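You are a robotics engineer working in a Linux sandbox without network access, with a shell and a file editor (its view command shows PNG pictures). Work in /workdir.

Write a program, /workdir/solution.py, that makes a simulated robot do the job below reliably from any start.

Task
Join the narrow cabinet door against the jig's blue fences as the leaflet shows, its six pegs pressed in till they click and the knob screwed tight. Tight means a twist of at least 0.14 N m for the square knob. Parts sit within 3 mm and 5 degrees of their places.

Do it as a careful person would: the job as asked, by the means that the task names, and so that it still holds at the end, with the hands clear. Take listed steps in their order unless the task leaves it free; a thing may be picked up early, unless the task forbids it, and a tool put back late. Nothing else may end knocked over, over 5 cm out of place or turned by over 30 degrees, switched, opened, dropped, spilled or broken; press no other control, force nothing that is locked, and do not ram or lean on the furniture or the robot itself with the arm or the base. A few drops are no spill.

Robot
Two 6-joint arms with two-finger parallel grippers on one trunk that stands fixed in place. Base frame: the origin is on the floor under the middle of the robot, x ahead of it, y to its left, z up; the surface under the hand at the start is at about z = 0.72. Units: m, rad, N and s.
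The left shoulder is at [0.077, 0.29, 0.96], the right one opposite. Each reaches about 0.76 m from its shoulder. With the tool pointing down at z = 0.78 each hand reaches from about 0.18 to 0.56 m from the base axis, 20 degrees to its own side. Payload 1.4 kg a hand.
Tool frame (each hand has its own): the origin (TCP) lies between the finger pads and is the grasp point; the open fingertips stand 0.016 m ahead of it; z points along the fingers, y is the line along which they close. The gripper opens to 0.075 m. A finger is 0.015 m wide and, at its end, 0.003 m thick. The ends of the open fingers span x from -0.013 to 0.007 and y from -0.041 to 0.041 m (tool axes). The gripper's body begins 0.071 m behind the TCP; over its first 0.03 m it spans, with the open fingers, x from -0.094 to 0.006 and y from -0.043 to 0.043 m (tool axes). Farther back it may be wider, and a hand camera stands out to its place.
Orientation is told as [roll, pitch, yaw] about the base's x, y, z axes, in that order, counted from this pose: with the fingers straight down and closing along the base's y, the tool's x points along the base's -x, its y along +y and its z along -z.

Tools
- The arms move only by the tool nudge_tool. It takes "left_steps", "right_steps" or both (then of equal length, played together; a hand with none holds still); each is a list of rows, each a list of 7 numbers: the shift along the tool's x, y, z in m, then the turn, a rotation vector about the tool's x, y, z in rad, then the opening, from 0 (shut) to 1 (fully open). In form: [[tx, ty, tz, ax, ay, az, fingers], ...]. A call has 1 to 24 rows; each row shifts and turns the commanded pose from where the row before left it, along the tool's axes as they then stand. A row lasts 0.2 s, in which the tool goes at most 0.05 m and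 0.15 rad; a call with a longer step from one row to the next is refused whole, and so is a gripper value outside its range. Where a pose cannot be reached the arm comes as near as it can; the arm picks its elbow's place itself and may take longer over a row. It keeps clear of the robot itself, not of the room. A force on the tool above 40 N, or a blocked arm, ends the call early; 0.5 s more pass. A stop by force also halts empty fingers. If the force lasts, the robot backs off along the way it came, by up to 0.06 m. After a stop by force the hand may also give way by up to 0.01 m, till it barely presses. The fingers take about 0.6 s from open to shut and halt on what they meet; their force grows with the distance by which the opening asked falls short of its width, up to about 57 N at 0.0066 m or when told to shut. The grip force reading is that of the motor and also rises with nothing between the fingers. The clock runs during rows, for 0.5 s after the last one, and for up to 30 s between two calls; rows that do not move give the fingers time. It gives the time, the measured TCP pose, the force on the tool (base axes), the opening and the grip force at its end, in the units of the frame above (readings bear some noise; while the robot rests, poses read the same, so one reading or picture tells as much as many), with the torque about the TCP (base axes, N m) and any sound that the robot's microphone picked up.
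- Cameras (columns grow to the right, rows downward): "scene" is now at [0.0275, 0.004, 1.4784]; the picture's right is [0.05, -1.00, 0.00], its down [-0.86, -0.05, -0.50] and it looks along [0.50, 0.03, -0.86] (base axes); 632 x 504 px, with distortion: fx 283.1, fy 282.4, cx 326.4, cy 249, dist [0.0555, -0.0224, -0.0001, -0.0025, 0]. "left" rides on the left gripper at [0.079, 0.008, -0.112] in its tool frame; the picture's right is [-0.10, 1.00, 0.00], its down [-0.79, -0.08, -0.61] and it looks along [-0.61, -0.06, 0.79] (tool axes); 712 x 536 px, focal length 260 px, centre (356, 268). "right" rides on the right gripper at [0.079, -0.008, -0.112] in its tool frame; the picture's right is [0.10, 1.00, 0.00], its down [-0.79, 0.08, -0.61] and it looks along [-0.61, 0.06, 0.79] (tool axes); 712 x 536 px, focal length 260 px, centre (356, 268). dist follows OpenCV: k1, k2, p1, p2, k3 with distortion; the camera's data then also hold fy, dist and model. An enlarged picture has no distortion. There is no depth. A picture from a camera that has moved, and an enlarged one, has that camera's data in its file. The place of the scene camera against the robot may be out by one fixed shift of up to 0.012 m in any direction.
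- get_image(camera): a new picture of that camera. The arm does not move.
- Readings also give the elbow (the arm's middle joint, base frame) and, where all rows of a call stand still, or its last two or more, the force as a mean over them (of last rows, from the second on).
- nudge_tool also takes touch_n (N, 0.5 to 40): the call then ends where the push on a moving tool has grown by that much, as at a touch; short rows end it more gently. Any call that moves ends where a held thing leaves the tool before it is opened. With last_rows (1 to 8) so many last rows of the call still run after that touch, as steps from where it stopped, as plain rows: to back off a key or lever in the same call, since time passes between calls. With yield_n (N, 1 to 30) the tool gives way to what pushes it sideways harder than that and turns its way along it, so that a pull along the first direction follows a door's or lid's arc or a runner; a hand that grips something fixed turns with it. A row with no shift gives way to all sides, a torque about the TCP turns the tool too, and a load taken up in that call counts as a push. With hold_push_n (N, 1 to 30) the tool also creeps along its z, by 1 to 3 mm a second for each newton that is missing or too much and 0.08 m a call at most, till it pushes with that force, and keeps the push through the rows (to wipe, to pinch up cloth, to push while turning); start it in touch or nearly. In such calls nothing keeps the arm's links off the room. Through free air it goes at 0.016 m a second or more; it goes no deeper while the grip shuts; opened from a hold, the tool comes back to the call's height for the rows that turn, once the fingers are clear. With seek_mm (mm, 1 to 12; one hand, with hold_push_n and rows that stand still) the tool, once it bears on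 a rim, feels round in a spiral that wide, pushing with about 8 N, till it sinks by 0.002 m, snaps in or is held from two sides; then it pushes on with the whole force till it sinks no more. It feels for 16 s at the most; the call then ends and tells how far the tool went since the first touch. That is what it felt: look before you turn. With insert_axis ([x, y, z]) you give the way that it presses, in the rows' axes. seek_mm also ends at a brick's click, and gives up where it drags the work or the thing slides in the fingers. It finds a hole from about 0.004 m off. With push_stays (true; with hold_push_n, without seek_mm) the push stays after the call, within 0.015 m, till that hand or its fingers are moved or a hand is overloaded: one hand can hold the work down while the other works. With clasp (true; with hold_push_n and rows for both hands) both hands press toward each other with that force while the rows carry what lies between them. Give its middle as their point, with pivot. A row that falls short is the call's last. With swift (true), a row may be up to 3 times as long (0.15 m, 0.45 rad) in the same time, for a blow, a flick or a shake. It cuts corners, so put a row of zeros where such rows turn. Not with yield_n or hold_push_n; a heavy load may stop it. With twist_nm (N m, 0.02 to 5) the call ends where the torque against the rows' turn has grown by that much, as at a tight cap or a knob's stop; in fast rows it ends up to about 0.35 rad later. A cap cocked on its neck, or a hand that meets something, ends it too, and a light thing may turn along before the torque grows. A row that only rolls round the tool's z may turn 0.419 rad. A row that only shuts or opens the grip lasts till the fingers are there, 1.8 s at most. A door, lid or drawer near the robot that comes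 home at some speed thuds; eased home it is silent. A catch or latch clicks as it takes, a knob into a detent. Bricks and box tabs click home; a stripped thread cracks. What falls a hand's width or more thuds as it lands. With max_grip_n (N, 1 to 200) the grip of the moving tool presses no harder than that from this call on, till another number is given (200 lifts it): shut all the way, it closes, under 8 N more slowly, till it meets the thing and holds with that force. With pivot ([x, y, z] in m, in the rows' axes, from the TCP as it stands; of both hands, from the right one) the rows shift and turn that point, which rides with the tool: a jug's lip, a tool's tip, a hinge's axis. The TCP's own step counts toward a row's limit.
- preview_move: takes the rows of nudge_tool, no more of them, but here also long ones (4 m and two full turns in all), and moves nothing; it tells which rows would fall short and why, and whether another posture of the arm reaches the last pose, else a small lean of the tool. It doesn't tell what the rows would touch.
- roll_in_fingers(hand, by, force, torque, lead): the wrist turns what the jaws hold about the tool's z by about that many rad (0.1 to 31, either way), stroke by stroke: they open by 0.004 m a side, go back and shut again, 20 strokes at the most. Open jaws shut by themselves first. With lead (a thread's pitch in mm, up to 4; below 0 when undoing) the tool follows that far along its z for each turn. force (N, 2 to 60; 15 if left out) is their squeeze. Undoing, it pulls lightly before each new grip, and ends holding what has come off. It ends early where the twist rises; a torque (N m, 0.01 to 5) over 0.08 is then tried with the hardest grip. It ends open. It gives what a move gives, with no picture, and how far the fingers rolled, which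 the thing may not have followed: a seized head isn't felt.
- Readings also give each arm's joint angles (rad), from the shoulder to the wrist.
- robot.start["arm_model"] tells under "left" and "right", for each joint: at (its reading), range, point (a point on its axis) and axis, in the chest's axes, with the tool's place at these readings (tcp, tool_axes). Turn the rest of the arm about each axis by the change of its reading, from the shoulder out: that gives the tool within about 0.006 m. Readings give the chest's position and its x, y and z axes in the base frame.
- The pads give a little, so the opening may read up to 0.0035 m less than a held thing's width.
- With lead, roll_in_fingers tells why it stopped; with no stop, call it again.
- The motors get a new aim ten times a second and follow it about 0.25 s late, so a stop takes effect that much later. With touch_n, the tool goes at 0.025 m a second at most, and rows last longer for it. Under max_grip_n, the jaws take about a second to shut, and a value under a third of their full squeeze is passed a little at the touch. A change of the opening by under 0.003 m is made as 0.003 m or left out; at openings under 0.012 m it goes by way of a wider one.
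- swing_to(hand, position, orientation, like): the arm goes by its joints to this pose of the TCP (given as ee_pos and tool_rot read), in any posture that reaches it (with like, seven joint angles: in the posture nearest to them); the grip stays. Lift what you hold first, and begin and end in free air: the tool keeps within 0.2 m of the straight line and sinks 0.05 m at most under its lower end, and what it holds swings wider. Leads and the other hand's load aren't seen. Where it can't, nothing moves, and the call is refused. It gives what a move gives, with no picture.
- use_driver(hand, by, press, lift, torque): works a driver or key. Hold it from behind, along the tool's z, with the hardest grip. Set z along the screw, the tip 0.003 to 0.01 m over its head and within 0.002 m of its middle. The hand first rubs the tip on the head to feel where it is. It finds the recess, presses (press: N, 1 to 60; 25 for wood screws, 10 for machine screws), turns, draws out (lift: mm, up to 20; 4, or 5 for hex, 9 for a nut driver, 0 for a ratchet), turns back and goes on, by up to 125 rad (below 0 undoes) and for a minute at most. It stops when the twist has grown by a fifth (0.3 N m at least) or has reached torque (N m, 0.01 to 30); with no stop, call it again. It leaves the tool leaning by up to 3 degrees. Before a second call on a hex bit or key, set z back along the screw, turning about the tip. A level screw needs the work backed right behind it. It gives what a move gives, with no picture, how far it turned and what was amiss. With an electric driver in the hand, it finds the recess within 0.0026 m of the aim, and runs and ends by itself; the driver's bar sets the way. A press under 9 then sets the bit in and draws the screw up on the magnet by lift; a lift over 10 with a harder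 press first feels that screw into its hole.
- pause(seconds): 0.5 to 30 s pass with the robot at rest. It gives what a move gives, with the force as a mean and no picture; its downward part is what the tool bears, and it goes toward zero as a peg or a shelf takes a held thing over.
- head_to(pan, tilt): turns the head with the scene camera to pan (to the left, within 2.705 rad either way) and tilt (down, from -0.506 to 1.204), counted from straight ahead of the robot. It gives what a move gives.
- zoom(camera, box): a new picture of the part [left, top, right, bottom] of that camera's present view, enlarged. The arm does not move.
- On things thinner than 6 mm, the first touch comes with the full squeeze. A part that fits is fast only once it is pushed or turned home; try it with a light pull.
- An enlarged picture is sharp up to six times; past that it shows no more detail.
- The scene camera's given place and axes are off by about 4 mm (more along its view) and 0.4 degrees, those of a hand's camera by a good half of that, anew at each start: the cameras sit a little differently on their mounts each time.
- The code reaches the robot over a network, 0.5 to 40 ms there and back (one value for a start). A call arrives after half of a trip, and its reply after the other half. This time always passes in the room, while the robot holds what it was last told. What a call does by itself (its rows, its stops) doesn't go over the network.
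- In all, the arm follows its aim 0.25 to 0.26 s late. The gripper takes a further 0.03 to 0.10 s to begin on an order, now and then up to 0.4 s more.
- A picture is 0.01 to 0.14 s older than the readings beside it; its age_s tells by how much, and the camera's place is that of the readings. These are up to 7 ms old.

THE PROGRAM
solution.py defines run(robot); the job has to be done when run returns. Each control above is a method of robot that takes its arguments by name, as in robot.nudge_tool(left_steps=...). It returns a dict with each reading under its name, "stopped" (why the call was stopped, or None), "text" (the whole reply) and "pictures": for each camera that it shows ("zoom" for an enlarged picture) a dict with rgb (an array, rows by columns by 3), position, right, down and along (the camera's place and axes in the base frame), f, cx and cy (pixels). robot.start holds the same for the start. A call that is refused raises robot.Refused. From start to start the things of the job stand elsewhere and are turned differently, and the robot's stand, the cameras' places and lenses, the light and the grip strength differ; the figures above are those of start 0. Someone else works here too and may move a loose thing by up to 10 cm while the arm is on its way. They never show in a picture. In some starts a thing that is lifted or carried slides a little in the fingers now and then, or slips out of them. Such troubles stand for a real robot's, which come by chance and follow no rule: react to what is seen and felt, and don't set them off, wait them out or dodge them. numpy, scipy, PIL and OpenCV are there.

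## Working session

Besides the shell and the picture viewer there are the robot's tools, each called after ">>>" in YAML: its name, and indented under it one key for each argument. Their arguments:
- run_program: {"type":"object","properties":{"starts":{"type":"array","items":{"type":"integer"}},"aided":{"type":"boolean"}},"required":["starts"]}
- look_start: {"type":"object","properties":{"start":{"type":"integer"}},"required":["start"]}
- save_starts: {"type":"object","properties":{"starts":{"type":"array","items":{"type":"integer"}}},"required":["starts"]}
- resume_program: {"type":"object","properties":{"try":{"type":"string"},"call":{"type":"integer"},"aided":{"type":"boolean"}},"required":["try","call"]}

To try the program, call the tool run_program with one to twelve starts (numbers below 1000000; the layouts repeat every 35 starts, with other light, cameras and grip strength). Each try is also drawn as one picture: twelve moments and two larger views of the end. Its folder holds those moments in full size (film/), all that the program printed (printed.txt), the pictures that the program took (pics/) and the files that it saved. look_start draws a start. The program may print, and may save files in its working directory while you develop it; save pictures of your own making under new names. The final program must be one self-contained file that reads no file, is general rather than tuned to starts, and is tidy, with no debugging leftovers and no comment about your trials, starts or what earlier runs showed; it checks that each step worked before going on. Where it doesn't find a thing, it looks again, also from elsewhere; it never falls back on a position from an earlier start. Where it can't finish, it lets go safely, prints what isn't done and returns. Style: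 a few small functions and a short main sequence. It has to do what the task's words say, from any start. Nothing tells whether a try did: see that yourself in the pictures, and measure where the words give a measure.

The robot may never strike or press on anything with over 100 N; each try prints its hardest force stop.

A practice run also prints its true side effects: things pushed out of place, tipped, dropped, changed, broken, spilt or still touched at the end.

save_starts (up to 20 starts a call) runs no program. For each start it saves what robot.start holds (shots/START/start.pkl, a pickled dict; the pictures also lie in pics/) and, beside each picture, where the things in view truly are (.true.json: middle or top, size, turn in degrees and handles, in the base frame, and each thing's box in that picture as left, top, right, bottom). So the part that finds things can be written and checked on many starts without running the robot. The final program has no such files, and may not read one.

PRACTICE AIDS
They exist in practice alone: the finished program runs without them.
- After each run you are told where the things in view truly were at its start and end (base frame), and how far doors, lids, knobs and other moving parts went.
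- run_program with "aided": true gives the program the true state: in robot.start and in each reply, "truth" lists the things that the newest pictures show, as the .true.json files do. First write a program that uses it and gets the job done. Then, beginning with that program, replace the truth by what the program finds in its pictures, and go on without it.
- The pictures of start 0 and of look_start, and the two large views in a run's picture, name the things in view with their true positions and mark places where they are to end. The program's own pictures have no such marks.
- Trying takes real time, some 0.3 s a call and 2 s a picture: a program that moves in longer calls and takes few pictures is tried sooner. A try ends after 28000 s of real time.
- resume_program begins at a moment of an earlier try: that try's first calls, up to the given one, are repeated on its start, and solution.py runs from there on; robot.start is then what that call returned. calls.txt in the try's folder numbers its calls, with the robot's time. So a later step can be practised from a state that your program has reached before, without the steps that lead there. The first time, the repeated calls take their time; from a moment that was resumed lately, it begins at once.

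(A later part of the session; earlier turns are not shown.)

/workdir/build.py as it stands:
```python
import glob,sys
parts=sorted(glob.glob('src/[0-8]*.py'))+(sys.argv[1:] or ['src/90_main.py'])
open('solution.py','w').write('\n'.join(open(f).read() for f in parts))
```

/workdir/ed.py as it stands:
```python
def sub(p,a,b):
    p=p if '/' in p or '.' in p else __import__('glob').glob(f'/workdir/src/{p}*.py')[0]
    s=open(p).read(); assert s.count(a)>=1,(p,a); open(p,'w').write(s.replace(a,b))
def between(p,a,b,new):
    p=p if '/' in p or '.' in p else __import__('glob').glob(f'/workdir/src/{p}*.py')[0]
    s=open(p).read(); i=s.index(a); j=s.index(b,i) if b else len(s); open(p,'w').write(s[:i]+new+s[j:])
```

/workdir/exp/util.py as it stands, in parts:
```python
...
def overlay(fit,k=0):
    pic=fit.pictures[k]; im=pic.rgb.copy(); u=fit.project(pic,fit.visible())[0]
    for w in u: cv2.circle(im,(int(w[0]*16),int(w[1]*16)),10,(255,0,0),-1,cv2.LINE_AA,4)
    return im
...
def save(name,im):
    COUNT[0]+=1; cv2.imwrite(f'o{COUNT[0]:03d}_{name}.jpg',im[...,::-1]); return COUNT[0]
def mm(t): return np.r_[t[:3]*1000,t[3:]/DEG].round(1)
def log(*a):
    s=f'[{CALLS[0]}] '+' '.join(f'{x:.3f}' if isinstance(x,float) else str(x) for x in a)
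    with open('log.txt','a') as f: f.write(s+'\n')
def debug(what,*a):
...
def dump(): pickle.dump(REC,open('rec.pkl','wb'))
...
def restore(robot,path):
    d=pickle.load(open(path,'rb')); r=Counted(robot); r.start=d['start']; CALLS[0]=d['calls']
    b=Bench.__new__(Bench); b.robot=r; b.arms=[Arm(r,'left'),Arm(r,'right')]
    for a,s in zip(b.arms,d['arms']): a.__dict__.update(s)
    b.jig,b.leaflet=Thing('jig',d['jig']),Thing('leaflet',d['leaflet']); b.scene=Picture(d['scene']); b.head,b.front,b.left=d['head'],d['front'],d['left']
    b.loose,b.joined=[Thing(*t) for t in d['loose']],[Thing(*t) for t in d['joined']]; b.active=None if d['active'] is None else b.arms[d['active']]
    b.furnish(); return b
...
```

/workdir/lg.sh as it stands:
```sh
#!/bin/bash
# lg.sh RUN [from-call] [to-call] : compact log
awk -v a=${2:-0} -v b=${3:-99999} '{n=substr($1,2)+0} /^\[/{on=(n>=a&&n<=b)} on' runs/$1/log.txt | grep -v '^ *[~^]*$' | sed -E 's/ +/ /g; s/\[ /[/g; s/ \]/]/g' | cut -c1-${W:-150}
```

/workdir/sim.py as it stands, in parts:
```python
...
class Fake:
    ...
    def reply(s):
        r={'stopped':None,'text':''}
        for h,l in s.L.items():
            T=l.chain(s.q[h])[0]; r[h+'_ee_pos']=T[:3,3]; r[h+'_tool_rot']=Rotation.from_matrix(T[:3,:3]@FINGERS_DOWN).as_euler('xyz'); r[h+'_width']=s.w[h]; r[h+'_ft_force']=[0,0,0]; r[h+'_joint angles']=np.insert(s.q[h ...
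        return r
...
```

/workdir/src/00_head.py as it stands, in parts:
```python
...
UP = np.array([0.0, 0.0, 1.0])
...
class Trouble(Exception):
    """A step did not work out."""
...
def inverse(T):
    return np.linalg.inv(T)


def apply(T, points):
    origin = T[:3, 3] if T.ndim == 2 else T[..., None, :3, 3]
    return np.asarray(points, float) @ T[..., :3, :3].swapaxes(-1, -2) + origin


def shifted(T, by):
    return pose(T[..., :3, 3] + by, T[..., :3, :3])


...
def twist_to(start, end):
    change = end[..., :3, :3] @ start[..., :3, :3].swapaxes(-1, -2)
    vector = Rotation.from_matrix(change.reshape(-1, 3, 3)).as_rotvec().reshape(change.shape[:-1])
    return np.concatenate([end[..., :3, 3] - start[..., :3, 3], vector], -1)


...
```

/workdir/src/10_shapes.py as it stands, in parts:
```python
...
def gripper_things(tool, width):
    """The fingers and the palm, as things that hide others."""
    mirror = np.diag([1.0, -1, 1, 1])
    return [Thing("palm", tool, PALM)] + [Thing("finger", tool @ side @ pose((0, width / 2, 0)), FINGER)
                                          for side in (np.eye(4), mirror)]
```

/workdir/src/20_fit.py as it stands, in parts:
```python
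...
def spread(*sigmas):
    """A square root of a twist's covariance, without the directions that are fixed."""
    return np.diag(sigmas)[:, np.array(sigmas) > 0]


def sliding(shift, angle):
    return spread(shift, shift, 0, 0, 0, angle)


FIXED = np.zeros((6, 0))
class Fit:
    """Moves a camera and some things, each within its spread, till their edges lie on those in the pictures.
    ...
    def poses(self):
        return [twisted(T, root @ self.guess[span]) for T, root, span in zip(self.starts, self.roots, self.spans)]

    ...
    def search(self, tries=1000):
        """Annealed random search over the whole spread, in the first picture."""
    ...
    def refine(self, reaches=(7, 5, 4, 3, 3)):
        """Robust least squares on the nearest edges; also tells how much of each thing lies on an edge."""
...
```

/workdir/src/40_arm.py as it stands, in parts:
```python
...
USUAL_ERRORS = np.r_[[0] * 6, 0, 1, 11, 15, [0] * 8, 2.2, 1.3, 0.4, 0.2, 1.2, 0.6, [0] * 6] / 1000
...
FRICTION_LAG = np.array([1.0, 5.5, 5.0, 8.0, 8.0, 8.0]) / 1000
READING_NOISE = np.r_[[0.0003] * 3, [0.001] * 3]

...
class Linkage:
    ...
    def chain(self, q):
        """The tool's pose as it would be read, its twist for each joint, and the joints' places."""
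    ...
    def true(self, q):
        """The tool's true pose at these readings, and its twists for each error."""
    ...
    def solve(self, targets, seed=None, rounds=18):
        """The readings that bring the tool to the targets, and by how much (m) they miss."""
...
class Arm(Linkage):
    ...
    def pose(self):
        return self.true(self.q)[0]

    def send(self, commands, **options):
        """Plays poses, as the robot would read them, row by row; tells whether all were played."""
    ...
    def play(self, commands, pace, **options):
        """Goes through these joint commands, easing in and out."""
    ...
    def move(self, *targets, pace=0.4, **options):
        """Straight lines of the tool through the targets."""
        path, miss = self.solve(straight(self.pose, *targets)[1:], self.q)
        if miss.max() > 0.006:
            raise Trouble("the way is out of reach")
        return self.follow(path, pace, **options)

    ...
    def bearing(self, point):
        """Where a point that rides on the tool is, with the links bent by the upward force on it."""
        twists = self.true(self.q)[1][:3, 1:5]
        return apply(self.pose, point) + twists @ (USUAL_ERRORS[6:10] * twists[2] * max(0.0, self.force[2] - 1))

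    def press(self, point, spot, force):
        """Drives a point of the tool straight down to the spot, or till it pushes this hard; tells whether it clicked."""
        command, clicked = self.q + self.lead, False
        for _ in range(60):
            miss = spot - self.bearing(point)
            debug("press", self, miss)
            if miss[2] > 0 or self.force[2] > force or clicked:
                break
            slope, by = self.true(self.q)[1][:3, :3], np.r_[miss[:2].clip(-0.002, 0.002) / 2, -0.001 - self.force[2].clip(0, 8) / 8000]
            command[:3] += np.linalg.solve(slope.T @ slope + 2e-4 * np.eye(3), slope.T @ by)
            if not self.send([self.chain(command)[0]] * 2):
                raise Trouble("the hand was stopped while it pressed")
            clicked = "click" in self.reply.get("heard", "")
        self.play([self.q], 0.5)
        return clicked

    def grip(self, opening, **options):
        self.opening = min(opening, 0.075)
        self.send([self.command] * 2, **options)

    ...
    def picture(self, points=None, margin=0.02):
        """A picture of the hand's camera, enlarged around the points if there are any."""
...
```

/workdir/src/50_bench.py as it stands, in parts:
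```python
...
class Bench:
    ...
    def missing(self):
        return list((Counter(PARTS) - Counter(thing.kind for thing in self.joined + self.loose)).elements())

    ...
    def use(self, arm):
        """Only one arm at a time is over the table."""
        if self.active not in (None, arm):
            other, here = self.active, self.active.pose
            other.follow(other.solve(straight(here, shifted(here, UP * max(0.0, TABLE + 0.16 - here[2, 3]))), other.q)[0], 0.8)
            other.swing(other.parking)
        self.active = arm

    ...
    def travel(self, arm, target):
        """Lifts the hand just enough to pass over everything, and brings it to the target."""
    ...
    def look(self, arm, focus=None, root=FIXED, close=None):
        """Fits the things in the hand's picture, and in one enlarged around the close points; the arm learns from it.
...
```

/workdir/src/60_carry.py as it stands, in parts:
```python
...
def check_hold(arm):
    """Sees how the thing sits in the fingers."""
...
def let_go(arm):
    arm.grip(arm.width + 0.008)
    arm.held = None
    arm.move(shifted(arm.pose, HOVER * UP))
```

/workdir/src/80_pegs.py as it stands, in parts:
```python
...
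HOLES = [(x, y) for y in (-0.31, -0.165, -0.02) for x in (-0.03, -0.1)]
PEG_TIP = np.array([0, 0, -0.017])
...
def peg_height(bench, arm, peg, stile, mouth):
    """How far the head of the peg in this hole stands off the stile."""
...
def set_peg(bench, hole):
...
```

```bash
cd /workdir; ls runs/027_start20 runs/027_start20/film | head -60; W=170 ./lg.sh 027_start20 445 572 | head -150
```

```text
runs/027_start20:
calls.txt
film
film.png
log.txt
o001_look.jpg
o002_peg.jpg
o003_look.jpg
o004_hold.jpg
o005_look.jpg
o006_hold.jpg
o007_look.jpg
o008_look.jpg
o009_look.jpg
o010_look.jpg
o011_look.jpg
o012_look.jpg
o013_look.jpg
o014_look.jpg
o015_look.jpg
o016_look.jpg
o017_look.jpg
pics
printed.txt
rec.pkl
solution.py

runs/027_start20/film:
00_602s.png
01_602s.png
02_602s.png
03_635s.png
04_669s.png
05_669s.png
06_706s.png
07_706s.png
08_743s.png
09_783s.png
10_783s.png
11_794s.png
[445] missing []
[445] plan peg right 2.830 2.703
[447] o1 look right 0.79 arm [1.3 0.3 0. -0. 0.1 -0.]
[447] o2 peg 0.82 [0.6 0.1 0. 0. 0. -0.3]
[450] shift [1.5 -0.5 1.9] err [1.6 0.8 0.6] dq [-1. -3. -2.] q3 1.68 [-0.6 0. -1.2]
[451] shift [-1.6 -0.8 -0.6] err [-2.5 -0.1 -2.2] dq [-1. -2. 5.] q3 1.69 [2.5 -0.2 -1.]
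[453] o3 look right 0.83 arm [-0.1 -0.2 -0. -0. -0.1 -0.] peg 0.82 [-0. 0.1 0.]
[454] shift [2.5 0.3 -9.8] err [0.5 0.2 -0.1] dq [0. 36. -25.] q3 1.67 [-1.7 -1. 0.2]
[454] grasp right peg [0.55 -0.22 0.74] tilt 30 miss [0.5 0.2 -0.1 -0.1 0.9 0.1] [-1.7 -1. 0.2]
[457] o4 hold peg 0.82 w12.6 [0.2 0. 1. -0.2 1.6 0.1]
[460] o5 look right 0.82 arm [-0.1 0.6 0.7 0. -0. -0.]
[461] o6 hold peg 0.87 w12.2 [-0.1 0. 0.1 -0.1 0.1 0.]
[463] shift [2.1 0. 0.6] err [1.7 0.7 0.4] dq [-2. 4. -9.] q3 0.92 [0.3 0.3 0.5]
[464] shift [-2. -0.8 -0.5] err [-0.4 -0.5 -2.] dq [0. -5. 10.] q3 0.93 [1.3 0.9 -1.4]
[465] shift [0.7 0.6 2.] err [2.8 1.4 3.1] dq [0. -3. -1.] q3 0.91 [1.8 0.4 -0.8]
[467] o7 look right 0.84 arm [0.5 -0.5 -0. 0. -0.1 -0.1] stile 0.88 [-0.3 0.4 0.]
[467] line [-3.94 -0.81 -6.13]
[468] shift [-3.9 -0.8 -3.1] err [0.1 0.3 -0.3] dq [2. -3. 15.] q3 0.93 [-1.2 0.3 -0.8]
[470] o8 look right 0.86 arm [0. -1.4 -0.1 -0. 0. -0.1] stile 0.90 [-0.1 -0.1 -0.]
[470] line [-0.01 0.69 -2.51]
[471] shift [-0. 0.7 0.5] err [-0.1 0.8 0.4] dq [1. -0. -1.] q3 0.93 [1.4 1. -0.3]
[472] shift [0.1 -0.8 -0.4] err [-0.1 -0.5 -0.6] dq [-1. 0. 1.] q3 0.93 [-3.4 -1.1 0.5]
[473] shift [0.1 0.5 0.6] err [1.7 1. 2.4] dq [1. -1. -1.] q3 0.92 [-0.9 0.1 0.1]
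[475] o9 look right 0.86 arm [-0.1 -0.1 -0. -0. -0. -0.] stile 0.92 [0.1 0.1 0.]
[475] line [-1.72 -1.03 -5.4]
[476] shift [-1.7 -1. -2.4] err [-0. -0.3 -0.4] dq [-0. 0. 7.] q3 0.93 [-2.8 -0.1 -0.4]
[477] shift [0.2 0.4 0.4] err [3.6 1. 4.8] dq [0. -0. -1.] q3 0.91 [1. 0.7 0.6]
[478] shift [-4. -1.2 -4.8] err [-1.2 -0.2 -1.9] dq [1. 1. 14.] q3 0.93 [-1.9 -2.3 0.1]
[480] o10 look right 0.86 arm [-0.1 -0.3 -0. 0. 0. -0.] stile 0.91 [-0. 0. 0.]
[480] line [1.87 0.73 -1.01]
[481] shift [1.9 0.7 2.] err [1.7 1. 2.5] dq [-0. 0. -7.] q3 0.92 [-2.7 -0.9 0.8]
[482] shift [-2.1 -1.2 -2.6] err [1.2 0.7 1.5] dq [-0. -0. 8.] q3 0.92 [-2.4 -1.3 0.4]
[483] shift [-1.1 -0.6 -1.5] err [0.7 0.5 1.6] dq [-0. 0. 4.] q3 0.92 [-3.3 -1.7 0.4]
[485] o11 look right 0.86 arm [0.5 0.2 0.6 0. -0. -0.] stile 0.89 [-0.1 -0. 0.]
[485] line [-0.99 -0.63 -5.02]
[485] press [-1. -0.6 -13.] flex [0. 0. 0.] [-3.3 -1.7 0.4] 
[486] press [-0.4 0. -11.8] flex [0. 0. 0.] [1.3 -0.5 0.3] 
[487] press [1.9 0.8 -9.4] flex [0. 0. 0.] [0.1 0.6 1.1] 
[488] press [0.8 0.3 -8.7] flex [0. 0. 0.] [-2.9 -2.6 0.1] 
[489] press [0.1 0.1 -8.] flex [0. 0. 0.] [-3.2 -1.2 0.4] 
[490] press [-0.3 -0.2 -7.9] flex [0. 0. 0.] [-1. 0.2 0.4] 
[491] press [0.3 0. -7.1] flex [0. 0. 0.] [0.2 0.9 1.1] 
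[492] press [0.3 -0. -6.] flex [0. 0. 0.] [-0.4 -0.2 0.9] 
[493] press [0. 0.2 -5.5] flex [0. 0. 0.] [0.1 -0.1 0.6] 
[494] press [-0.4 -0. -4.6] flex [0.4 0.2 0.3] [-3.7 -1.3 2.6] 
[495] press [-0.8 -0.4 -4.2] flex [0.6 0.3 0.4] [-4.8 -1.3 3.4] 
[496] press [-0.7 -0.3 -2.8] flex [1.3 0.7 0.9] [-0.5 0. 6.1] 
[497] press [-1.3 -0.6 -3.] flex [1.2 0.7 0.8] [-4.6 -3. 5.7] 
[498] press [-1.3 -0.7 -1.4] flex [1.5 0.8 1.] [-1.3 -0.3 6.8] 
[499] press [-1.2 -0.8 -0.6] flex [1.3 0.7 0.8] [-5.1 -2.6 6.] 
[500] press [-2.8 -1.4 -0.5] flex [2.6 1.4 1.7] [-1.2 -1. 11.2] 
[501] press [-1.7 -0.6 1.6] flex [2.3 1.2 1.5] [-3.9 -2.7 10.] 
[507] o12 look right 0.83 arm [0.8 -2. -0.1 -0.1 0. -0.2] peg 0.80 [0.1 0.1 0.]
[507] proud 4.469
[509] shift [2.3 0.4 1.1] err [1.4 -0.5 0.4] dq [-1. 4. -10.] q3 0.86 [-2. -1.4 0.6]
[510] shift [-1.5 0.4 -0.5] err [-2.2 -1.1 -2.6] dq [2. -2. 6.] q3 0.88 [3.7 1.4 0.2]
[511] shift [2.4 1.2 2.6] err [2.4 1.6 1.6] dq [-0. 1. -10.] q3 0.85 [-3. -1.2 0.]
[512] shift [-2.7 -1.7 -1.7] err [-0. -0.8 -1.5] dq [-1. -5. 14.] q3 0.86 [1.5 0.7 -0.7]
[512] press [0.2 0.9 -16.] flex [0. 0. 0.] [1.5 0.7 -0.7] 
[513] press [1.2 1.4 -15.] flex [0. 0. 0.] [1.1 -0.4 -1.] 
[514] press [-0.9 -0.2 -17.5] flex [0. 0. 0.] [-1.4 -0.7 0.1] 
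[515] press [0.7 0.9 -15.3] flex [0. 0. 0.] [1.3 0.6 -0.7] 
[516] press [-0.9 -0. -17.2] flex [0. 0. 0.] [-2.6 -2.1 1.] 
[517] press [-0.1 0.4 -15.9] flex [0. 0. 0.] [-2.5 -1.4 -0.2] 
[518] press [-1. -0.3 -16.6] flex [0. 0. 0.] [-0.8 -0.2 0.2] 
[519] press [-0.1 0. -15.4] flex [0. 0. 0.] [0. 0.2 0.7] 
[520] press [-0. 0.2 -14.9] flex [0. 0. 0.] [-2.5 -0.4 -0.3] 
[521] press [-2.1 -0.7 -14.5] flex [0.1 0.1 0.1] [-3.5 -1.3 1.4] 
[522] press [-4.3 -2.5 -14.6] flex [1.1 0.6 0.8] [-0.6 -0.2 5.3] 
[523] press [-4.1 -2. -13.4] flex [1.2 0.6 0.8] [-2.2 -0.7 5.5] 
[524] press [-4.6 -2.4 -13.6] flex [1.8 1. 1.2] [1.6 0.3 7.9] 
[525] press [-5.4 -2.5 -13.7] flex [2.3 1.3 1.6] [0.5 -0.4 9.9] 
[526] press [-4.3 -2. -12.7] flex [1.1 0.6 0.8] [-3.2 -1.8 5.3] 
[527] press [-5.2 -2.6 -12.8] flex [2.6 1.4 1.8] [0. 0.5 11.] 
[528] press [-4.8 -2.3 -12.3] flex [2.2 1.2 1.5] [-1.7 -1.7 9.4] 
[529] press [-5.9 -2.7 -12.4] flex [3.2 1.7 2.2] [-1.3 -0.2 13.2] 
[530] press [-6.3 -2.8 -12.5] flex [3.6 1.9 2.4] [-1.9 -0.6 14.5] 
[531] press [-6.7 -2.5 -12.1] flex [4.1 2.2 2.7] [-1.4 -0.1 16.4] 
[532] press [-7.1 -2.7 -12.8] flex [3.8 2.1 2.5] [-4.2 -1.4 15.3] 
[533] press [-7.3 -2.8 -12.8] flex [4.1 2.2 2.8] [-3.6 -1.5 16.7] 
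[534] press [-7.7 -3.1 -11.4] flex [5.3 2.9 3.6] [-3.8 -1. 21.1] 
[535] press [-8. -3.4 -12.] flex [5.3 2.9 3.6] [-4.9 -0.7 21.1] 
[536] press [-7.9 -3.1 -12.2] flex [5.1 2.8 3.4] [-5. -0.2 20.6] 
[537] press [-8.2 -3.2 -10.8] flex [6.1 3.3 4.1] [-4.7 -0.8 24.] 
[538] press [-8.8 -3.6 -11.8] flex [6.1 3.3 4.1] [-5.5 -1.9 24.3] 
[539] press [-7. -2.8 -8.7] flex [6.3 3.5 4.2] [-5.4 -1.4 25.5] 
[540] press [-8. -3.4 -10.] flex [6.7 3.8 4.5] [-6.4 -2.2 27.] 
[541] press [-7.4 -3.1 -8.9] flex [6.9 3.9 4.6] [-6.1 -1.8 27.8] 
[542] press [-7. -2.9 -6.7] flex [7.1 4. 4.7] [-5.5 -1.7 28.7] 
[543] press [-6.1 -2.5 -4.3] flex [7.1 4. 4.7] [-5.6 -1.7 28.3] 
[544] press [-5.8 -2.3 -3.9] flex [6.8 3.8 4.5] [-5.5 -1.8 27.4] 
[545] press [-6. -2.4 -3.2] flex [7.1 4.1 4.7] [-6.2 -2.4 29.1] 
[546] press [-5.9 -2.4 -2.2] flex [7.6 4.3 5.] [-6.9 -2.7 30.8] 
[547] press [-6. -2.2 -2.4] flex [7.2 4.1 4.7] [-7.7 -2. 29.6] 
[548] press [-6.2 -2.4 -1.2] flex [8.3 4.9 5.5] [-7.9 -2.2 33.9] 
[549] clicked False
[552] o13 look right 0.87 arm [-0.7 1.7 0.6 0.1 -0. 0.1] peg 0.80 [0.2 0. 0.]
[552] proud 4.319
[555] o14 look right 0.83 arm [1. -1.4 -0.5 -0. -0. -0.1] peg 0.84 [0.3 0.1 0.]
[555] proud 4.353
[557] shift [-1.3 -0.5 1.3] err [0.5 0.2 -1.6] dq [0. -8. 10.] q3 0.86 [2.4 1.7 -1.1]
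[558] shift [-0.4 -0.2 1.6] err [-1.6 -0.6 -2.] dq [0. -6. 5.] q3 0.87 [2.7 0.8 -1.2]
[559] shift [1.7 0.6 2.] err [2. 1.7 2.9] dq [-0. -0. -6.] q3 0.85 [-1.8 0. -0.3]
[560] shift [-2.2 -1.8 -2.9] err [-1.7 -1.2 -2.2] dq [-1. -1. 10.] q3 0.87 [0.6 0.1 -0.2]
[560] press [1.9 1.4 -15.1] flex [0. 0. 0.] [0.6 0.1 -0.2] 
[561] press [-0.4 0.2 -17.8] flex [0. 0. 0.] [-1.8 -1.5 -0.9] 
[562] press [-0.2 0.2 -17.6] flex [0. 0. 0.] [-1.4 0.2 0.] 
[563] press [-0.3 -0. -17.6] flex [0. 0. 0.] [-1.9 -0.2 -1.] 
[564] press [0.1 0.2 -17.3] flex [0. 0. 0.] [1.5 0.7 0.2] 
[565] press [0.3 0.4 -16.7] flex [0.1 0. 0.] [-1.7 -0.9 1.2] 
[566] press [-1.5 -0.4 -15.7] flex [0. 0. 0.] [-1.7 0. 0.3] 
[567] press [-2.5 -1. -15.5] flex [0. 0. 0.] [-3.5 -1.2 -0.4] 
[568] press [-2.9 -1.4 -13.7] flex [0.7 0.4 0.5] [1.4 0.7 3.8] 
[569] press [-3.3 -1.3 -14.2] flex [0.7 0.4 0.4] [-1.2 -1.5 3.6] 
[570] press [-3.9 -1.6 -12.9] flex [0.9 0.5 0.6] [-1.9 -0.5 4.5] 
[571] press [-3.9 -1.4 -13.8] flex [0.4 0.2 0.3] [-3.2 -1.2 2.6] 
[572] press [-4.6 -1.9 -13.3] flex [1.6 0.9 1.1] [1.5 1.4 7.3] 
```

View /workdir/start0/pics/000_scene.png

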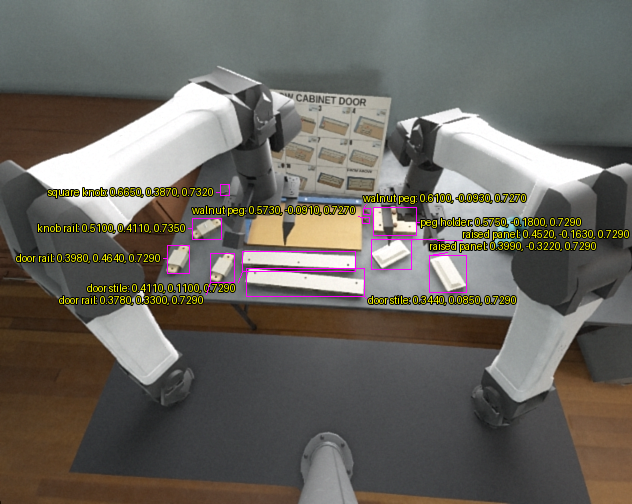

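```bash
cd /workdir; cat t_k.py; python t_k.py 027_start20 486 502; python t_k.py 027_start20 519 549 | cut -c1-200
```

```text
exec(open('dev.py').read())
start=pickle.load(open('shots/0/start.pkl','rb'))
R=pickle.load(open(f'runs/{sys.argv[1]}/rec.pkl','rb')); a,b=map(int,sys.argv[2:4])
st=pickle.load(open('runs/023_start20/cp_frame.pkl','rb'))['start']
L={h:Linkage(st,h) for h in('left','right')}
f=lambda v:' '.join('%5.1f'%x for x in v)
for r in R:
    if a<=r['call']<=b:
        l=L[r['side']]; rf=lambda T:Arm.readings_for(l,T,r['q'],1e-7)
        T,J,_=l.chain(r['q']); w=np.r_[r['reply'][r['side']+'_ft_force'],r['reply'][r['side']+'_moment']]
        print(r['call'],r['by'][:6],'dc',f((rf(r['c'])-rf(r['c0']))*1000),'| dq',f((r['q']-r['q0'])*1000),'| lead',f(r['lead']*1000),'| tau',f(J.T@w*10))
486 insert dc  -0.1   1.1   1.3  -0.0   0.0   0.0 | dq  -1.5  -1.0   5.2  -3.2   0.3   0.4 | lead   1.1   0.8   8.5  -2.5  -0.5  -0.5 | tau  -6.2  -3.5  -3.9  -2.6   2.0  -0.5
487 insert dc   0.1   2.4  -0.9  -0.0  -0.0  -0.0 | dq   0.8   1.3   6.0   1.8  -1.3   0.5 | lead   0.4   1.8   1.6  -4.2   0.7  -0.9 | tau   2.9  -6.5  -4.2  -1.3  -1.0   0.4
488 insert dc  -0.1   6.2  -7.2   0.0   0.0   0.0 | dq   0.5   5.6  -6.1  -1.4   0.1  -1.2 | lead  -0.2   2.5   0.5  -2.8   0.6   0.3 | tau  -5.9   5.9  10.4   8.4   1.6  -0.5
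489 insert dc  -0.1   4.0  -3.9  -0.0  -0.0   0.0 | dq  -1.0   3.1  -2.5  -2.6  -0.6   0.9 | lead   0.8   3.4  -0.9  -0.3   1.1  -0.6 | tau   2.5   3.6   8.4   7.4  -0.8  -0.0
490 insert dc   0.0   3.1  -2.1  -0.0   0.0   0.0 | dq   0.5   2.2  -3.9   1.7   0.3   0.4 | lead   0.3   4.3   0.9  -2.0   0.9  -1.0 | tau   3.9  -1.0   0.9   1.4  -1.3   0.2
491 insert dc  -0.1   2.4  -0.9  -0.0   0.0   0.0 | dq   0.7  -0.1   2.7  -0.6   0.4  -1.1 | lead  -0.5   6.8  -2.8  -1.3   0.5   0.1 | tau   4.0  -7.0  -5.0  -1.9  -1.1   0.5
492 insert dc  -0.1   3.6  -2.8  -0.0   0.0   0.0 | dq   0.1   2.4  -0.2  -2.2   0.0   0.1 | lead  -0.7   8.0  -5.4   0.9   0.4   0.1 | tau   0.0  -4.0  -1.3   0.6   0.1  -0.0
493 insert dc  -0.1   3.5  -2.6  -0.0   0.0   0.0 | dq  -1.3   1.6  -1.1  -0.5   1.4   0.6 | lead   0.5   9.9  -6.9   1.4  -0.9  -0.5 | tau  -1.1  -3.6  -2.2  -0.7   0.2   0.3
494 insert dc   0.2   3.2  -2.2  -0.0   0.0   0.0 | dq  -0.0   1.8   1.4  -3.2  -0.0  -0.0 | lead   0.6  11.3 -10.5   4.6  -0.9  -0.5 | tau   2.9  -7.7   2.8   6.8  -0.6   0.2
495 insert dc   0.1   3.1  -1.3  -0.0   0.0   0.0 | dq   0.3   9.6 -19.2  15.6  -0.6   0.2 | lead   0.4   4.8   7.3 -11.0  -0.3  -0.7 | tau   6.2 -10.7   2.8   8.3  -1.9   0.3
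496 insert dc   0.0   2.7  -0.2  -0.0   0.0   0.0 | dq  -0.5  -3.3  10.5  -9.2  -0.3  -0.4 | lead   1.0  10.8  -3.4  -1.8   0.0  -0.3 | tau   1.3 -33.8 -18.7  -4.0  -0.6   0.1
497 insert dc   0.0   3.7  -1.0  -0.0   0.0   0.0 | dq   0.2   4.8  -7.0   4.1   1.2   1.8 | lead   0.8   9.7   2.5  -5.9  -1.2  -2.1 | tau  -3.8 -22.2  -2.5   8.2   1.0  -0.1
498 insert dc   0.1   2.7   0.6  -0.0   0.0   0.0 | dq   0.5  -0.6   8.5  -9.9   0.2   0.4 | lead   0.4  13.0  -5.4   4.0  -1.4  -2.6 | tau   1.7 -36.0 -18.2  -2.4  -0.7   0.4
499 insert dc  -0.0   3.0   0.5  -0.0   0.0   0.0 | dq   0.3   8.0 -14.3  11.5  -1.7  -1.5 | lead   0.1   8.0   9.4  -7.5   0.3  -1.0 | tau  -0.1 -24.0  -3.4   7.9  -0.2   0.1
500 insert dc  -0.2   2.8   0.5  -0.0   0.0   0.0 | dq  -1.1   3.0  -2.2  -0.7  -0.6  -0.9 | lead   1.0   7.9  12.1  -6.8   0.9  -0.1 | tau  -2.2 -61.0 -32.3  -5.7   0.4  -0.1
501 insert dc  -0.3   2.0   2.8  -0.0   0.0   0.0 | dq  -1.0  -3.9  11.4  -9.5   1.4   0.9 | lead   1.6  13.8   3.5   2.8  -0.6  -1.0 | tau  -4.4 -48.3 -19.2   2.4   0.9   0.3
502 press dc  -1.6 -13.8  -3.5  -2.8   0.6   1.0 | dq   0.1  -6.4   5.4  -4.0  -1.6  -0.6 | lead  -0.1   6.4  -5.4   4.0   1.6   0.6 | tau  -0.9 -18.3 -11.4  -3.5   0.2   0.0
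519 press_ dc   0.1   1.2   1.0  -0.0   0.0   0.0 | dq   0.3  -1.3   5.2  -1.8   0.2   0.3 | lead   0.6   8.7  -7.7   3.7   1.0  -1.1 | tau   1.0  -4.0  -2.4  -0.6  -0.2   0.1
520 press_ dc   0.1   2.8  -1.6  -0.0  -0.0  -0.0 | dq  -0.3   2.0  -0.6   0.6  -0.1  -0.3 | lead   0.9   9.5  -8.7   3.1   1.0  -0.8 | tau   4.9   6.1   7.9   6.0  -1.5   0.2
521 press_ dc   0.1   2.9  -1.9  -0.0   0.0   0.0 | dq  -1.2   7.4 -11.6  -0.7  -0.8  -0.9 | lead   2.2   5.0   1.0   3.8   1.8   0.1 | tau   2.6  -2.1   5.2   6.8  -0.7   0.0
522 press_ dc   0.2   0.0   3.6  -0.0   0.0   0.0 | dq   2.6  -1.7   7.1 -14.4  -0.0   0.7 | lead  -0.1   6.8  -2.5  18.2   1.8  -0.6 | tau   0.6 -29.7 -16.2  -3.5  -0.7   0.3
523 press_ dc  -0.8   0.4   4.4  -0.0  -0.0   0.0 | dq  -1.5  -3.1   8.1  -7.0   0.2   0.4 | lead   0.7  10.3  -6.3  25.2   1.7  -1.0 | tau   2.1 -27.7 -12.0   0.4  -0.6   0.2
524 press_ dc  -0.8   0.5   4.3  -0.0  -0.0  -0.0 | dq  -0.1  -0.3   1.4  -1.0  -1.1  -1.8 | lead   0.0  11.1  -3.4  26.3   2.8   0.8 | tau  -2.6 -48.4 -31.0 -10.7   0.4  -0.2
525 press_ dc  -0.8   1.4   3.7  -0.0  -0.0  -0.0 | dq  -0.9   1.1   0.3  -1.4   0.6   1.0 | lead   0.1  11.4   0.0  27.7   2.2  -0.1 | tau  -3.5 -57.7 -34.1  -9.5   0.7  -0.3
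526 press_ dc  -0.8   1.4   3.7  -0.0  -0.0  -0.0 | dq   0.2   1.0   0.1  -1.1   0.1   0.1 | lead  -0.8  11.8   3.7  28.8   2.1  -0.3 | tau  -0.9 -24.4  -7.7   3.4  -0.1  -0.0
527 press_ dc  -0.8   0.5   4.3  -0.0  -0.0  -0.0 | dq   0.4  -6.3  14.7 -11.5   0.1   0.4 | lead  -2.0  18.6  -6.8  40.2   2.0  -0.7 | tau   2.7 -64.2 -37.9 -10.7  -1.0   0.2
528 press_ dc  -0.8   1.4   3.7  -0.0  -0.0  -0.0 | dq  -1.4   0.1   0.6  -0.7  -1.7   0.5 | lead  -1.3  19.9  -3.8  40.9   3.7  -1.2 | tau  -4.3 -50.0 -24.9  -3.1   0.8  -0.5
529 press_ dc  -0.8   1.4   3.7  -0.0  -0.0  -0.0 | dq  -0.4  -1.7   6.6  -6.9  -0.3  -0.3 | lead  -1.7  23.1  -6.7  47.8   4.0  -0.8 | tau   2.4 -74.1 -40.9  -9.2  -1.0   0.1
530 press_ dc  -0.8   1.4   3.6  -0.0  -0.0  -0.0 | dq  -0.1   1.2  -0.8   0.6  -0.0  -0.1 | lead  -2.4  23.3  -2.3  47.2   4.0  -0.8 | tau   2.1 -80.1 -43.0  -8.5  -1.0  -0.0
531 press_ dc  -0.8   1.4   3.6  -0.0  -0.0  -0.0 | dq  -0.8  -2.4   6.7  -5.4   0.6   1.0 | lead  -2.4  27.1  -5.4  52.6   3.4  -1.8 | tau   3.3 -92.1 -51.2 -11.7  -1.9   0.5
532 press_ dc  -0.8   1.5   3.6  -0.0  -0.0  -0.0 | dq  -2.4   4.7  -8.1   5.6  -8.1  -0.4 | lead  -0.8  23.8   6.2  47.0  11.5  -1.4 | tau   4.0 -80.6 -39.0  -4.0  -2.4   0.6
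533 press_ dc  -0.8   1.5   3.6  -0.0  -0.0  -0.0 | dq   0.1   2.0  -3.6   3.5   0.6  -0.8 | lead  -1.7  23.2  13.4  43.5  10.9  -0.7 | tau   1.9 -89.5 -45.0  -6.2  -1.5   0.2
534 press_ dc  -0.8   1.5   3.6  -0.0  -0.0  -0.0 | dq  -0.5  -5.5  15.3 -13.7  -1.4  -0.4 | lead  -2.0  30.2   1.8  57.2  12.3  -0.3 | tau   5.1 -114.6 -59.6 -10.2  -2.8   0.6
535 press_ dc  -0.8   1.5   3.6  -0.0  -0.0  -0.0 | dq  -0.0   2.6  -5.1   4.6  -1.0  -0.1 | lead  -2.7  29.0  10.5  52.6  13.3  -0.2 | tau   9.6 -112.7 -56.8  -7.8  -3.9   0.9
536 press_ dc  -0.8   1.5   3.6  -0.0  -0.0  -0.0 | dq  -1.2   6.5 -13.4  12.0  -2.4   0.5 | lead  -2.3  24.1  27.5  40.6  15.7  -0.8 | tau  12.8 -110.6 -55.9  -7.9  -4.7   0.7
537 press_ dc  -0.8   1.5   3.6  -0.0  -0.0  -0.0 | dq  -0.8  -9.6  24.1 -21.5  -1.6   1.1 | lead  -2.3  35.1   7.0  62.1  17.3  -1.9 | tau   8.2 -130.1 -67.3 -11.3  -3.8   1.1
538 press_ dc  -0.8   1.5   3.5  -0.0  -0.0  -0.0 | dq   0.2  10.2 -20.9  17.6   0.3  -0.0 | lead  -3.2  26.4  31.4  44.4  17.0  -1.9 | tau   4.8 -129.6 -64.7  -8.4  -3.1   0.7
539 press_ dc  -0.8   1.5   3.6  -0.0  -0.0  -0.0 | dq  -1.5  -4.2  15.5  -9.1  -4.7   0.4 | lead  -2.5  32.1  19.4  53.6  21.6  -2.3 | tau   6.6 -136.5 -69.1 -10.0  -3.2   1.1
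540 press_ dc  -0.8   1.5   3.5  -0.0  -0.0  -0.0 | dq  -0.9   4.5  -8.3   6.0  -3.4  -0.8 | lead  -2.4  29.2  31.3  47.5  25.0  -1.5 | tau   5.4 -143.0 -70.6  -8.5  -3.6   0.9
541 press_ dc  -0.8   1.5   3.5  -0.0  -0.0  -0.0 | dq   0.0   0.1   3.5  -0.7   0.1  -0.0 | lead  -3.2  30.6  31.2  48.2  24.9  -1.4 | tau   6.6 -148.0 -74.1  -9.9  -3.8   1.0
542 press_ dc  -0.8   1.6   3.5  -0.0  -0.0  -0.0 | dq  -0.3   2.8   3.1  -4.1   0.5   4.0 | lead  -3.7  29.4  31.5  52.3  24.4  -5.4 | tau   6.1 -154.4 -78.9 -12.3  -4.0   0.5
543 press_ dc  -0.8   1.6   3.4  -0.0  -0.0  -0.0 | dq  -0.6  -8.4  22.7 -20.2  -2.0   0.5 | lead  -4.0  39.4  12.3  72.6  26.4  -5.8 | tau   5.8 -151.5 -77.0 -11.8  -3.6   1.0
544 press_ dc  -0.8   1.6   3.4  -0.0  -0.0  -0.0 | dq  -0.7   4.1  -3.0   3.0  -2.2  -0.6 | lead  -4.1  37.0  18.6  69.6  28.6  -5.2 | tau   5.2 -146.1 -73.8 -10.8  -3.5   0.8
545 press_ dc  -0.8   1.7   3.3  -0.0  -0.0  -0.0 | dq  -0.4   5.0  -6.9   5.9  -1.1  -0.4 | lead  -4.5  33.7  28.8  63.6  29.7  -4.7 | tau   3.9 -154.2 -76.7 -10.2  -3.6   0.9
546 press_ dc  -0.8   1.7   3.3  -0.0  -0.0  -0.0 | dq  -0.8  -2.6   7.7  -7.3  -1.3   4.5 | lead  -4.5  38.0  24.4  70.9  31.0  -9.2 | tau   4.0 -162.3 -80.0 -10.0  -3.7   0.9
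547 press_ dc  -0.8   1.7   3.3  -0.0  -0.0  -0.0 | dq  -1.3   6.5 -13.0  11.6  -2.5   0.5 | lead  -4.1  33.2  40.7  59.3  33.5  -9.8 | tau   9.9 -154.8 -74.8  -7.7  -5.6   1.5
548 press_ dc  -0.8   1.7   3.3  -0.0  -0.0  -0.0 | dq  -2.6  -6.7  17.5 -15.5  -8.0  -1.3 | lead  -2.3  41.6  26.5  74.8  41.5  -8.5 | tau   9.1 -178.6 -88.0 -11.1  -6.3   2.0
549 press dc   2.3 -41.4 -27.0 -74.5 -41.5   8.5 | dq   2.0  -6.0 -10.8 -30.3  -5.0   2.4 | lead  -2.0   6.0  10.8  30.3   5.0  -2.4 | tau  -2.2 -27.7 -19.4  -7.7  -0.0  -0.2
```

```bash
cd /workdir; cat ed.py
python - <<'EOF'
exec(open('ed.py').read())
between('40','    def press(self, point, spot, force):','    def grip(self, opening',
'''    def creep(self, spot, point=(0, 0, 0), force=8):
        """Brings a point of the tool down to the spot in small steps, or till it clicks or pushes this hard.

        Once it bears, the commands of all joints lead so that the push stays upright.  Tells whether it clicked.
        """
        command = self.q + self.lead
        for _ in range(70):
            miss, twists = spot - self.bearing(point), self.true(self.q)[1][:3, :6]
            debug("press", self, miss)
            if miss[2] > -0.0004 or self.force[2] > force:
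                return False
            bears = np.clip((self.force[2] - 2) / 3, 0, 1)
            by = np.r_[miss[:2].clip(-0.003, 0.003) * (0.6 - 0.35 * bears), -0.001 + 0.0006 * bears]
            command[:3] += np.linalg.solve(twists[:, :3].T @ twists[:, :3] + 2e-4 * np.eye(3), twists[:, :3].T @ by)
            command -= 1.6 * bears * GIVE * twists[2]
            if not self.send([self.chain(command)[0]] * 2):
                raise Trouble("the hand was stopped while it pressed")
            if "click" in self.reply["text"]:
                return True
        return False

    def ease(self):
        """Takes the push off the tool."""
        self.play([self.q + np.r_[0, USUAL_ERRORS[6:10], 0] * self.true(self.q)[1][2, :6] * max(0.0, self.force[2])], 0.2)

''')
sub('40','READING_NOISE =','GIVE = np.array([5, 2, 3.9, 66, 70, 55]) / 1000\nREADING_NOISE =')
EOF
cat > exp/e8.py <<'EOF'
def true_tip(bench,arm,tip,stile,mouth):
    hole=apply(stile.pose,mouth); pics=[arm.picture(),arm.picture(hole+np.outer((0,.015),UP),0.012)]
    tool=arm.pose; arm.held.pose=tool@inverse(arm.hold)
    cover=[bench.leaflet,*gripper_things(tool,arm.width),arm.held]
    fit=Fit(pics,tool,arm.mount,spread(.004,.004,.004,.03,.03,.03),[(t,FIXED) for t in [bench.jig,*bench.joined]],cover).search().refine()
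    T=fit.poses()[0]; n=save('load',np.hstack([overlay(fit,k) for k in range(2)]))
    log(f'o{n} LOAD',arm.force,f'{fit.overall:.2f}','seen flex',((apply(T,tip)-apply(tool,tip))*1000).round(1),'model',((arm.bearing(tip)-apply(tool,tip))*1000).round(1),'tip-hole',((apply(T,tip)-hole)*1000).round(1),'rot',mm(twist_to(tool,T))[3:],'lead',(arm.lead*1000).round(0))
    return T
def insert_peg(bench, arm, goal, stile, mouth):
    peg = arm.held
    bench.travel(arm, shifted(goal @ arm.hold, 0.03 * UP))
    arm.grip(0.0, max_grip_n=200)
    bench.look(arm)
    check_hold(arm)
    arm.move(shifted(goal @ arm.hold, 0.018 * UP), pace=0.3, touch_n=12)
    tip=apply(inverse(arm.hold),PEG_TIP); hole=lambda:apply(stile.pose,mouth)
    arm.creep(hole()+0.005*UP,tip)
    bench.look(arm, stile, sliding(0.0007, 0.002), hole()+np.outer((0, 0.015), UP))
    T0=arm.pose
    for f in (9,17,25,33):
        c=arm.creep(hole()-0.016*UP,tip,f); T=true_tip(bench,arm,tip,stile,mouth); log('turned',mm(twist_to(T0,T))[3:])
        if c: log('CLICK',list(arm.reply)); break
    arm.ease(); true_tip(bench,arm,tip,stile,mouth)
    peg.pose = pose(hole() + 0.006 * UP)
    let_go(arm)
    peg_height(bench,arm,peg,stile,mouth)
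def press_peg(*a): pass
def run(robot):
    t0=time.time()
    try:
        b=restore(robot,'/workdir/runs/023_start20/cp_frame.pkl'); log('missing',b.missing())
        for hole in HOLES[:3]:
            set_peg(b,hole); log('PEG',hole,time.time()-t0)
        b.use(None)
    except Exception as e:
        log(traceback.format_exc()); print('FAILED',repr(e))
    dump()
EOF
python build.py exp/util.py exp/e8.py
```

```text
def sub(p,a,b):
    p=p if '/' in p or '.' in p else __import__('glob').glob(f'/workdir/src/{p}*.py')[0]
    s=open(p).read(); assert s.count(a)>=1,(p,a); open(p,'w').write(s.replace(a,b))
def between(p,a,b,new):
    p=p if '/' in p or '.' in p else __import__('glob').glob(f'/workdir/src/{p}*.py')[0]
    s=open(p).read(); i=s.index(a); j=s.index(b,i) if b else len(s); open(p,'w').write(s[:i]+new+s[j:])
```

>>> resume_program:
  try: "023_start20"
  call: 445

```text
start 20: the program ran to its end; ended at 788 s after 206 calls; force stops 0; side effects: none; picture: runs/028_start20/film.png
truly, at the start (base frame, m): door stile middle [0.412, 0.113, 0.729], turned -91.0 degrees; door stile middle [0.339, 0.1, 0.729], turned 94.0 degrees; door rail middle [0.525, 0.454, 0.729], turned -93.0 degrees; door rail middle [0.659, 0.377, 0.729], turned 144.0 degrees; knob rail middle [0.407, 0.398, 0.735], turned -125.0 degrees; raised panel middle [0.566, -0.322, 0.729], turned 42.0 degrees; raised panel middle [0.428, -0.269, 0.729], turned -43.0 degrees; walnut peg middle [0.452, -0.114, 0.727], turned -171.0 degrees; walnut peg middle [0.513, -0.181, 0.727], turned 109.0 degrees; walnut peg middle [0.55, -0.226, 0.737], turned -90.0 degrees; walnut peg middle [0.655, -0.116, 0.727], turned -154.0 degrees; walnut peg middle [0.6, -0.18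, 0.737], turned -90.0 degrees; walnut peg middle [0.692, -0.203, 0.727], turned 99.0 degrees; square knob middle [0.646, 0.479, 0.732], turned -8.0 degrees; peg holder middle [0.575, -0.18, 0.729], turned -90.0 degrees
truly, at the end (base frame, m): door stile middle [0.604, 0.11, 0.741], turned -90.0 degrees; door stile middle [0.515, 0.11, 0.741], turned 90.0 degrees; door rail middle [0.56, 0.11, 0.741], turned -90.0 degrees; door rail middle [0.559, 0.255, 0.741], turned 90.0 degrees; knob rail middle [0.56, -0.035, 0.747], turned -90.0 degrees; raised panel middle [0.56, 0.038, 0.741], turned 90.0 degrees; raised panel middle [0.56, 0.183, 0.741], turned -90.0 degrees; walnut peg middle [0.595, 0.11, 0.752], turned -133.0 degrees; walnut peg middle [0.513, -0.181, 0.727], turned 109.0 degrees; walnut peg middle [0.655, -0.116, 0.727], turned -154.0 degrees; walnut peg middle [0.524, -0.035, 0.75], turned -74.0 degrees; square knob middle [0.646, 0.479, 0.732], turned -8.0 degrees
```

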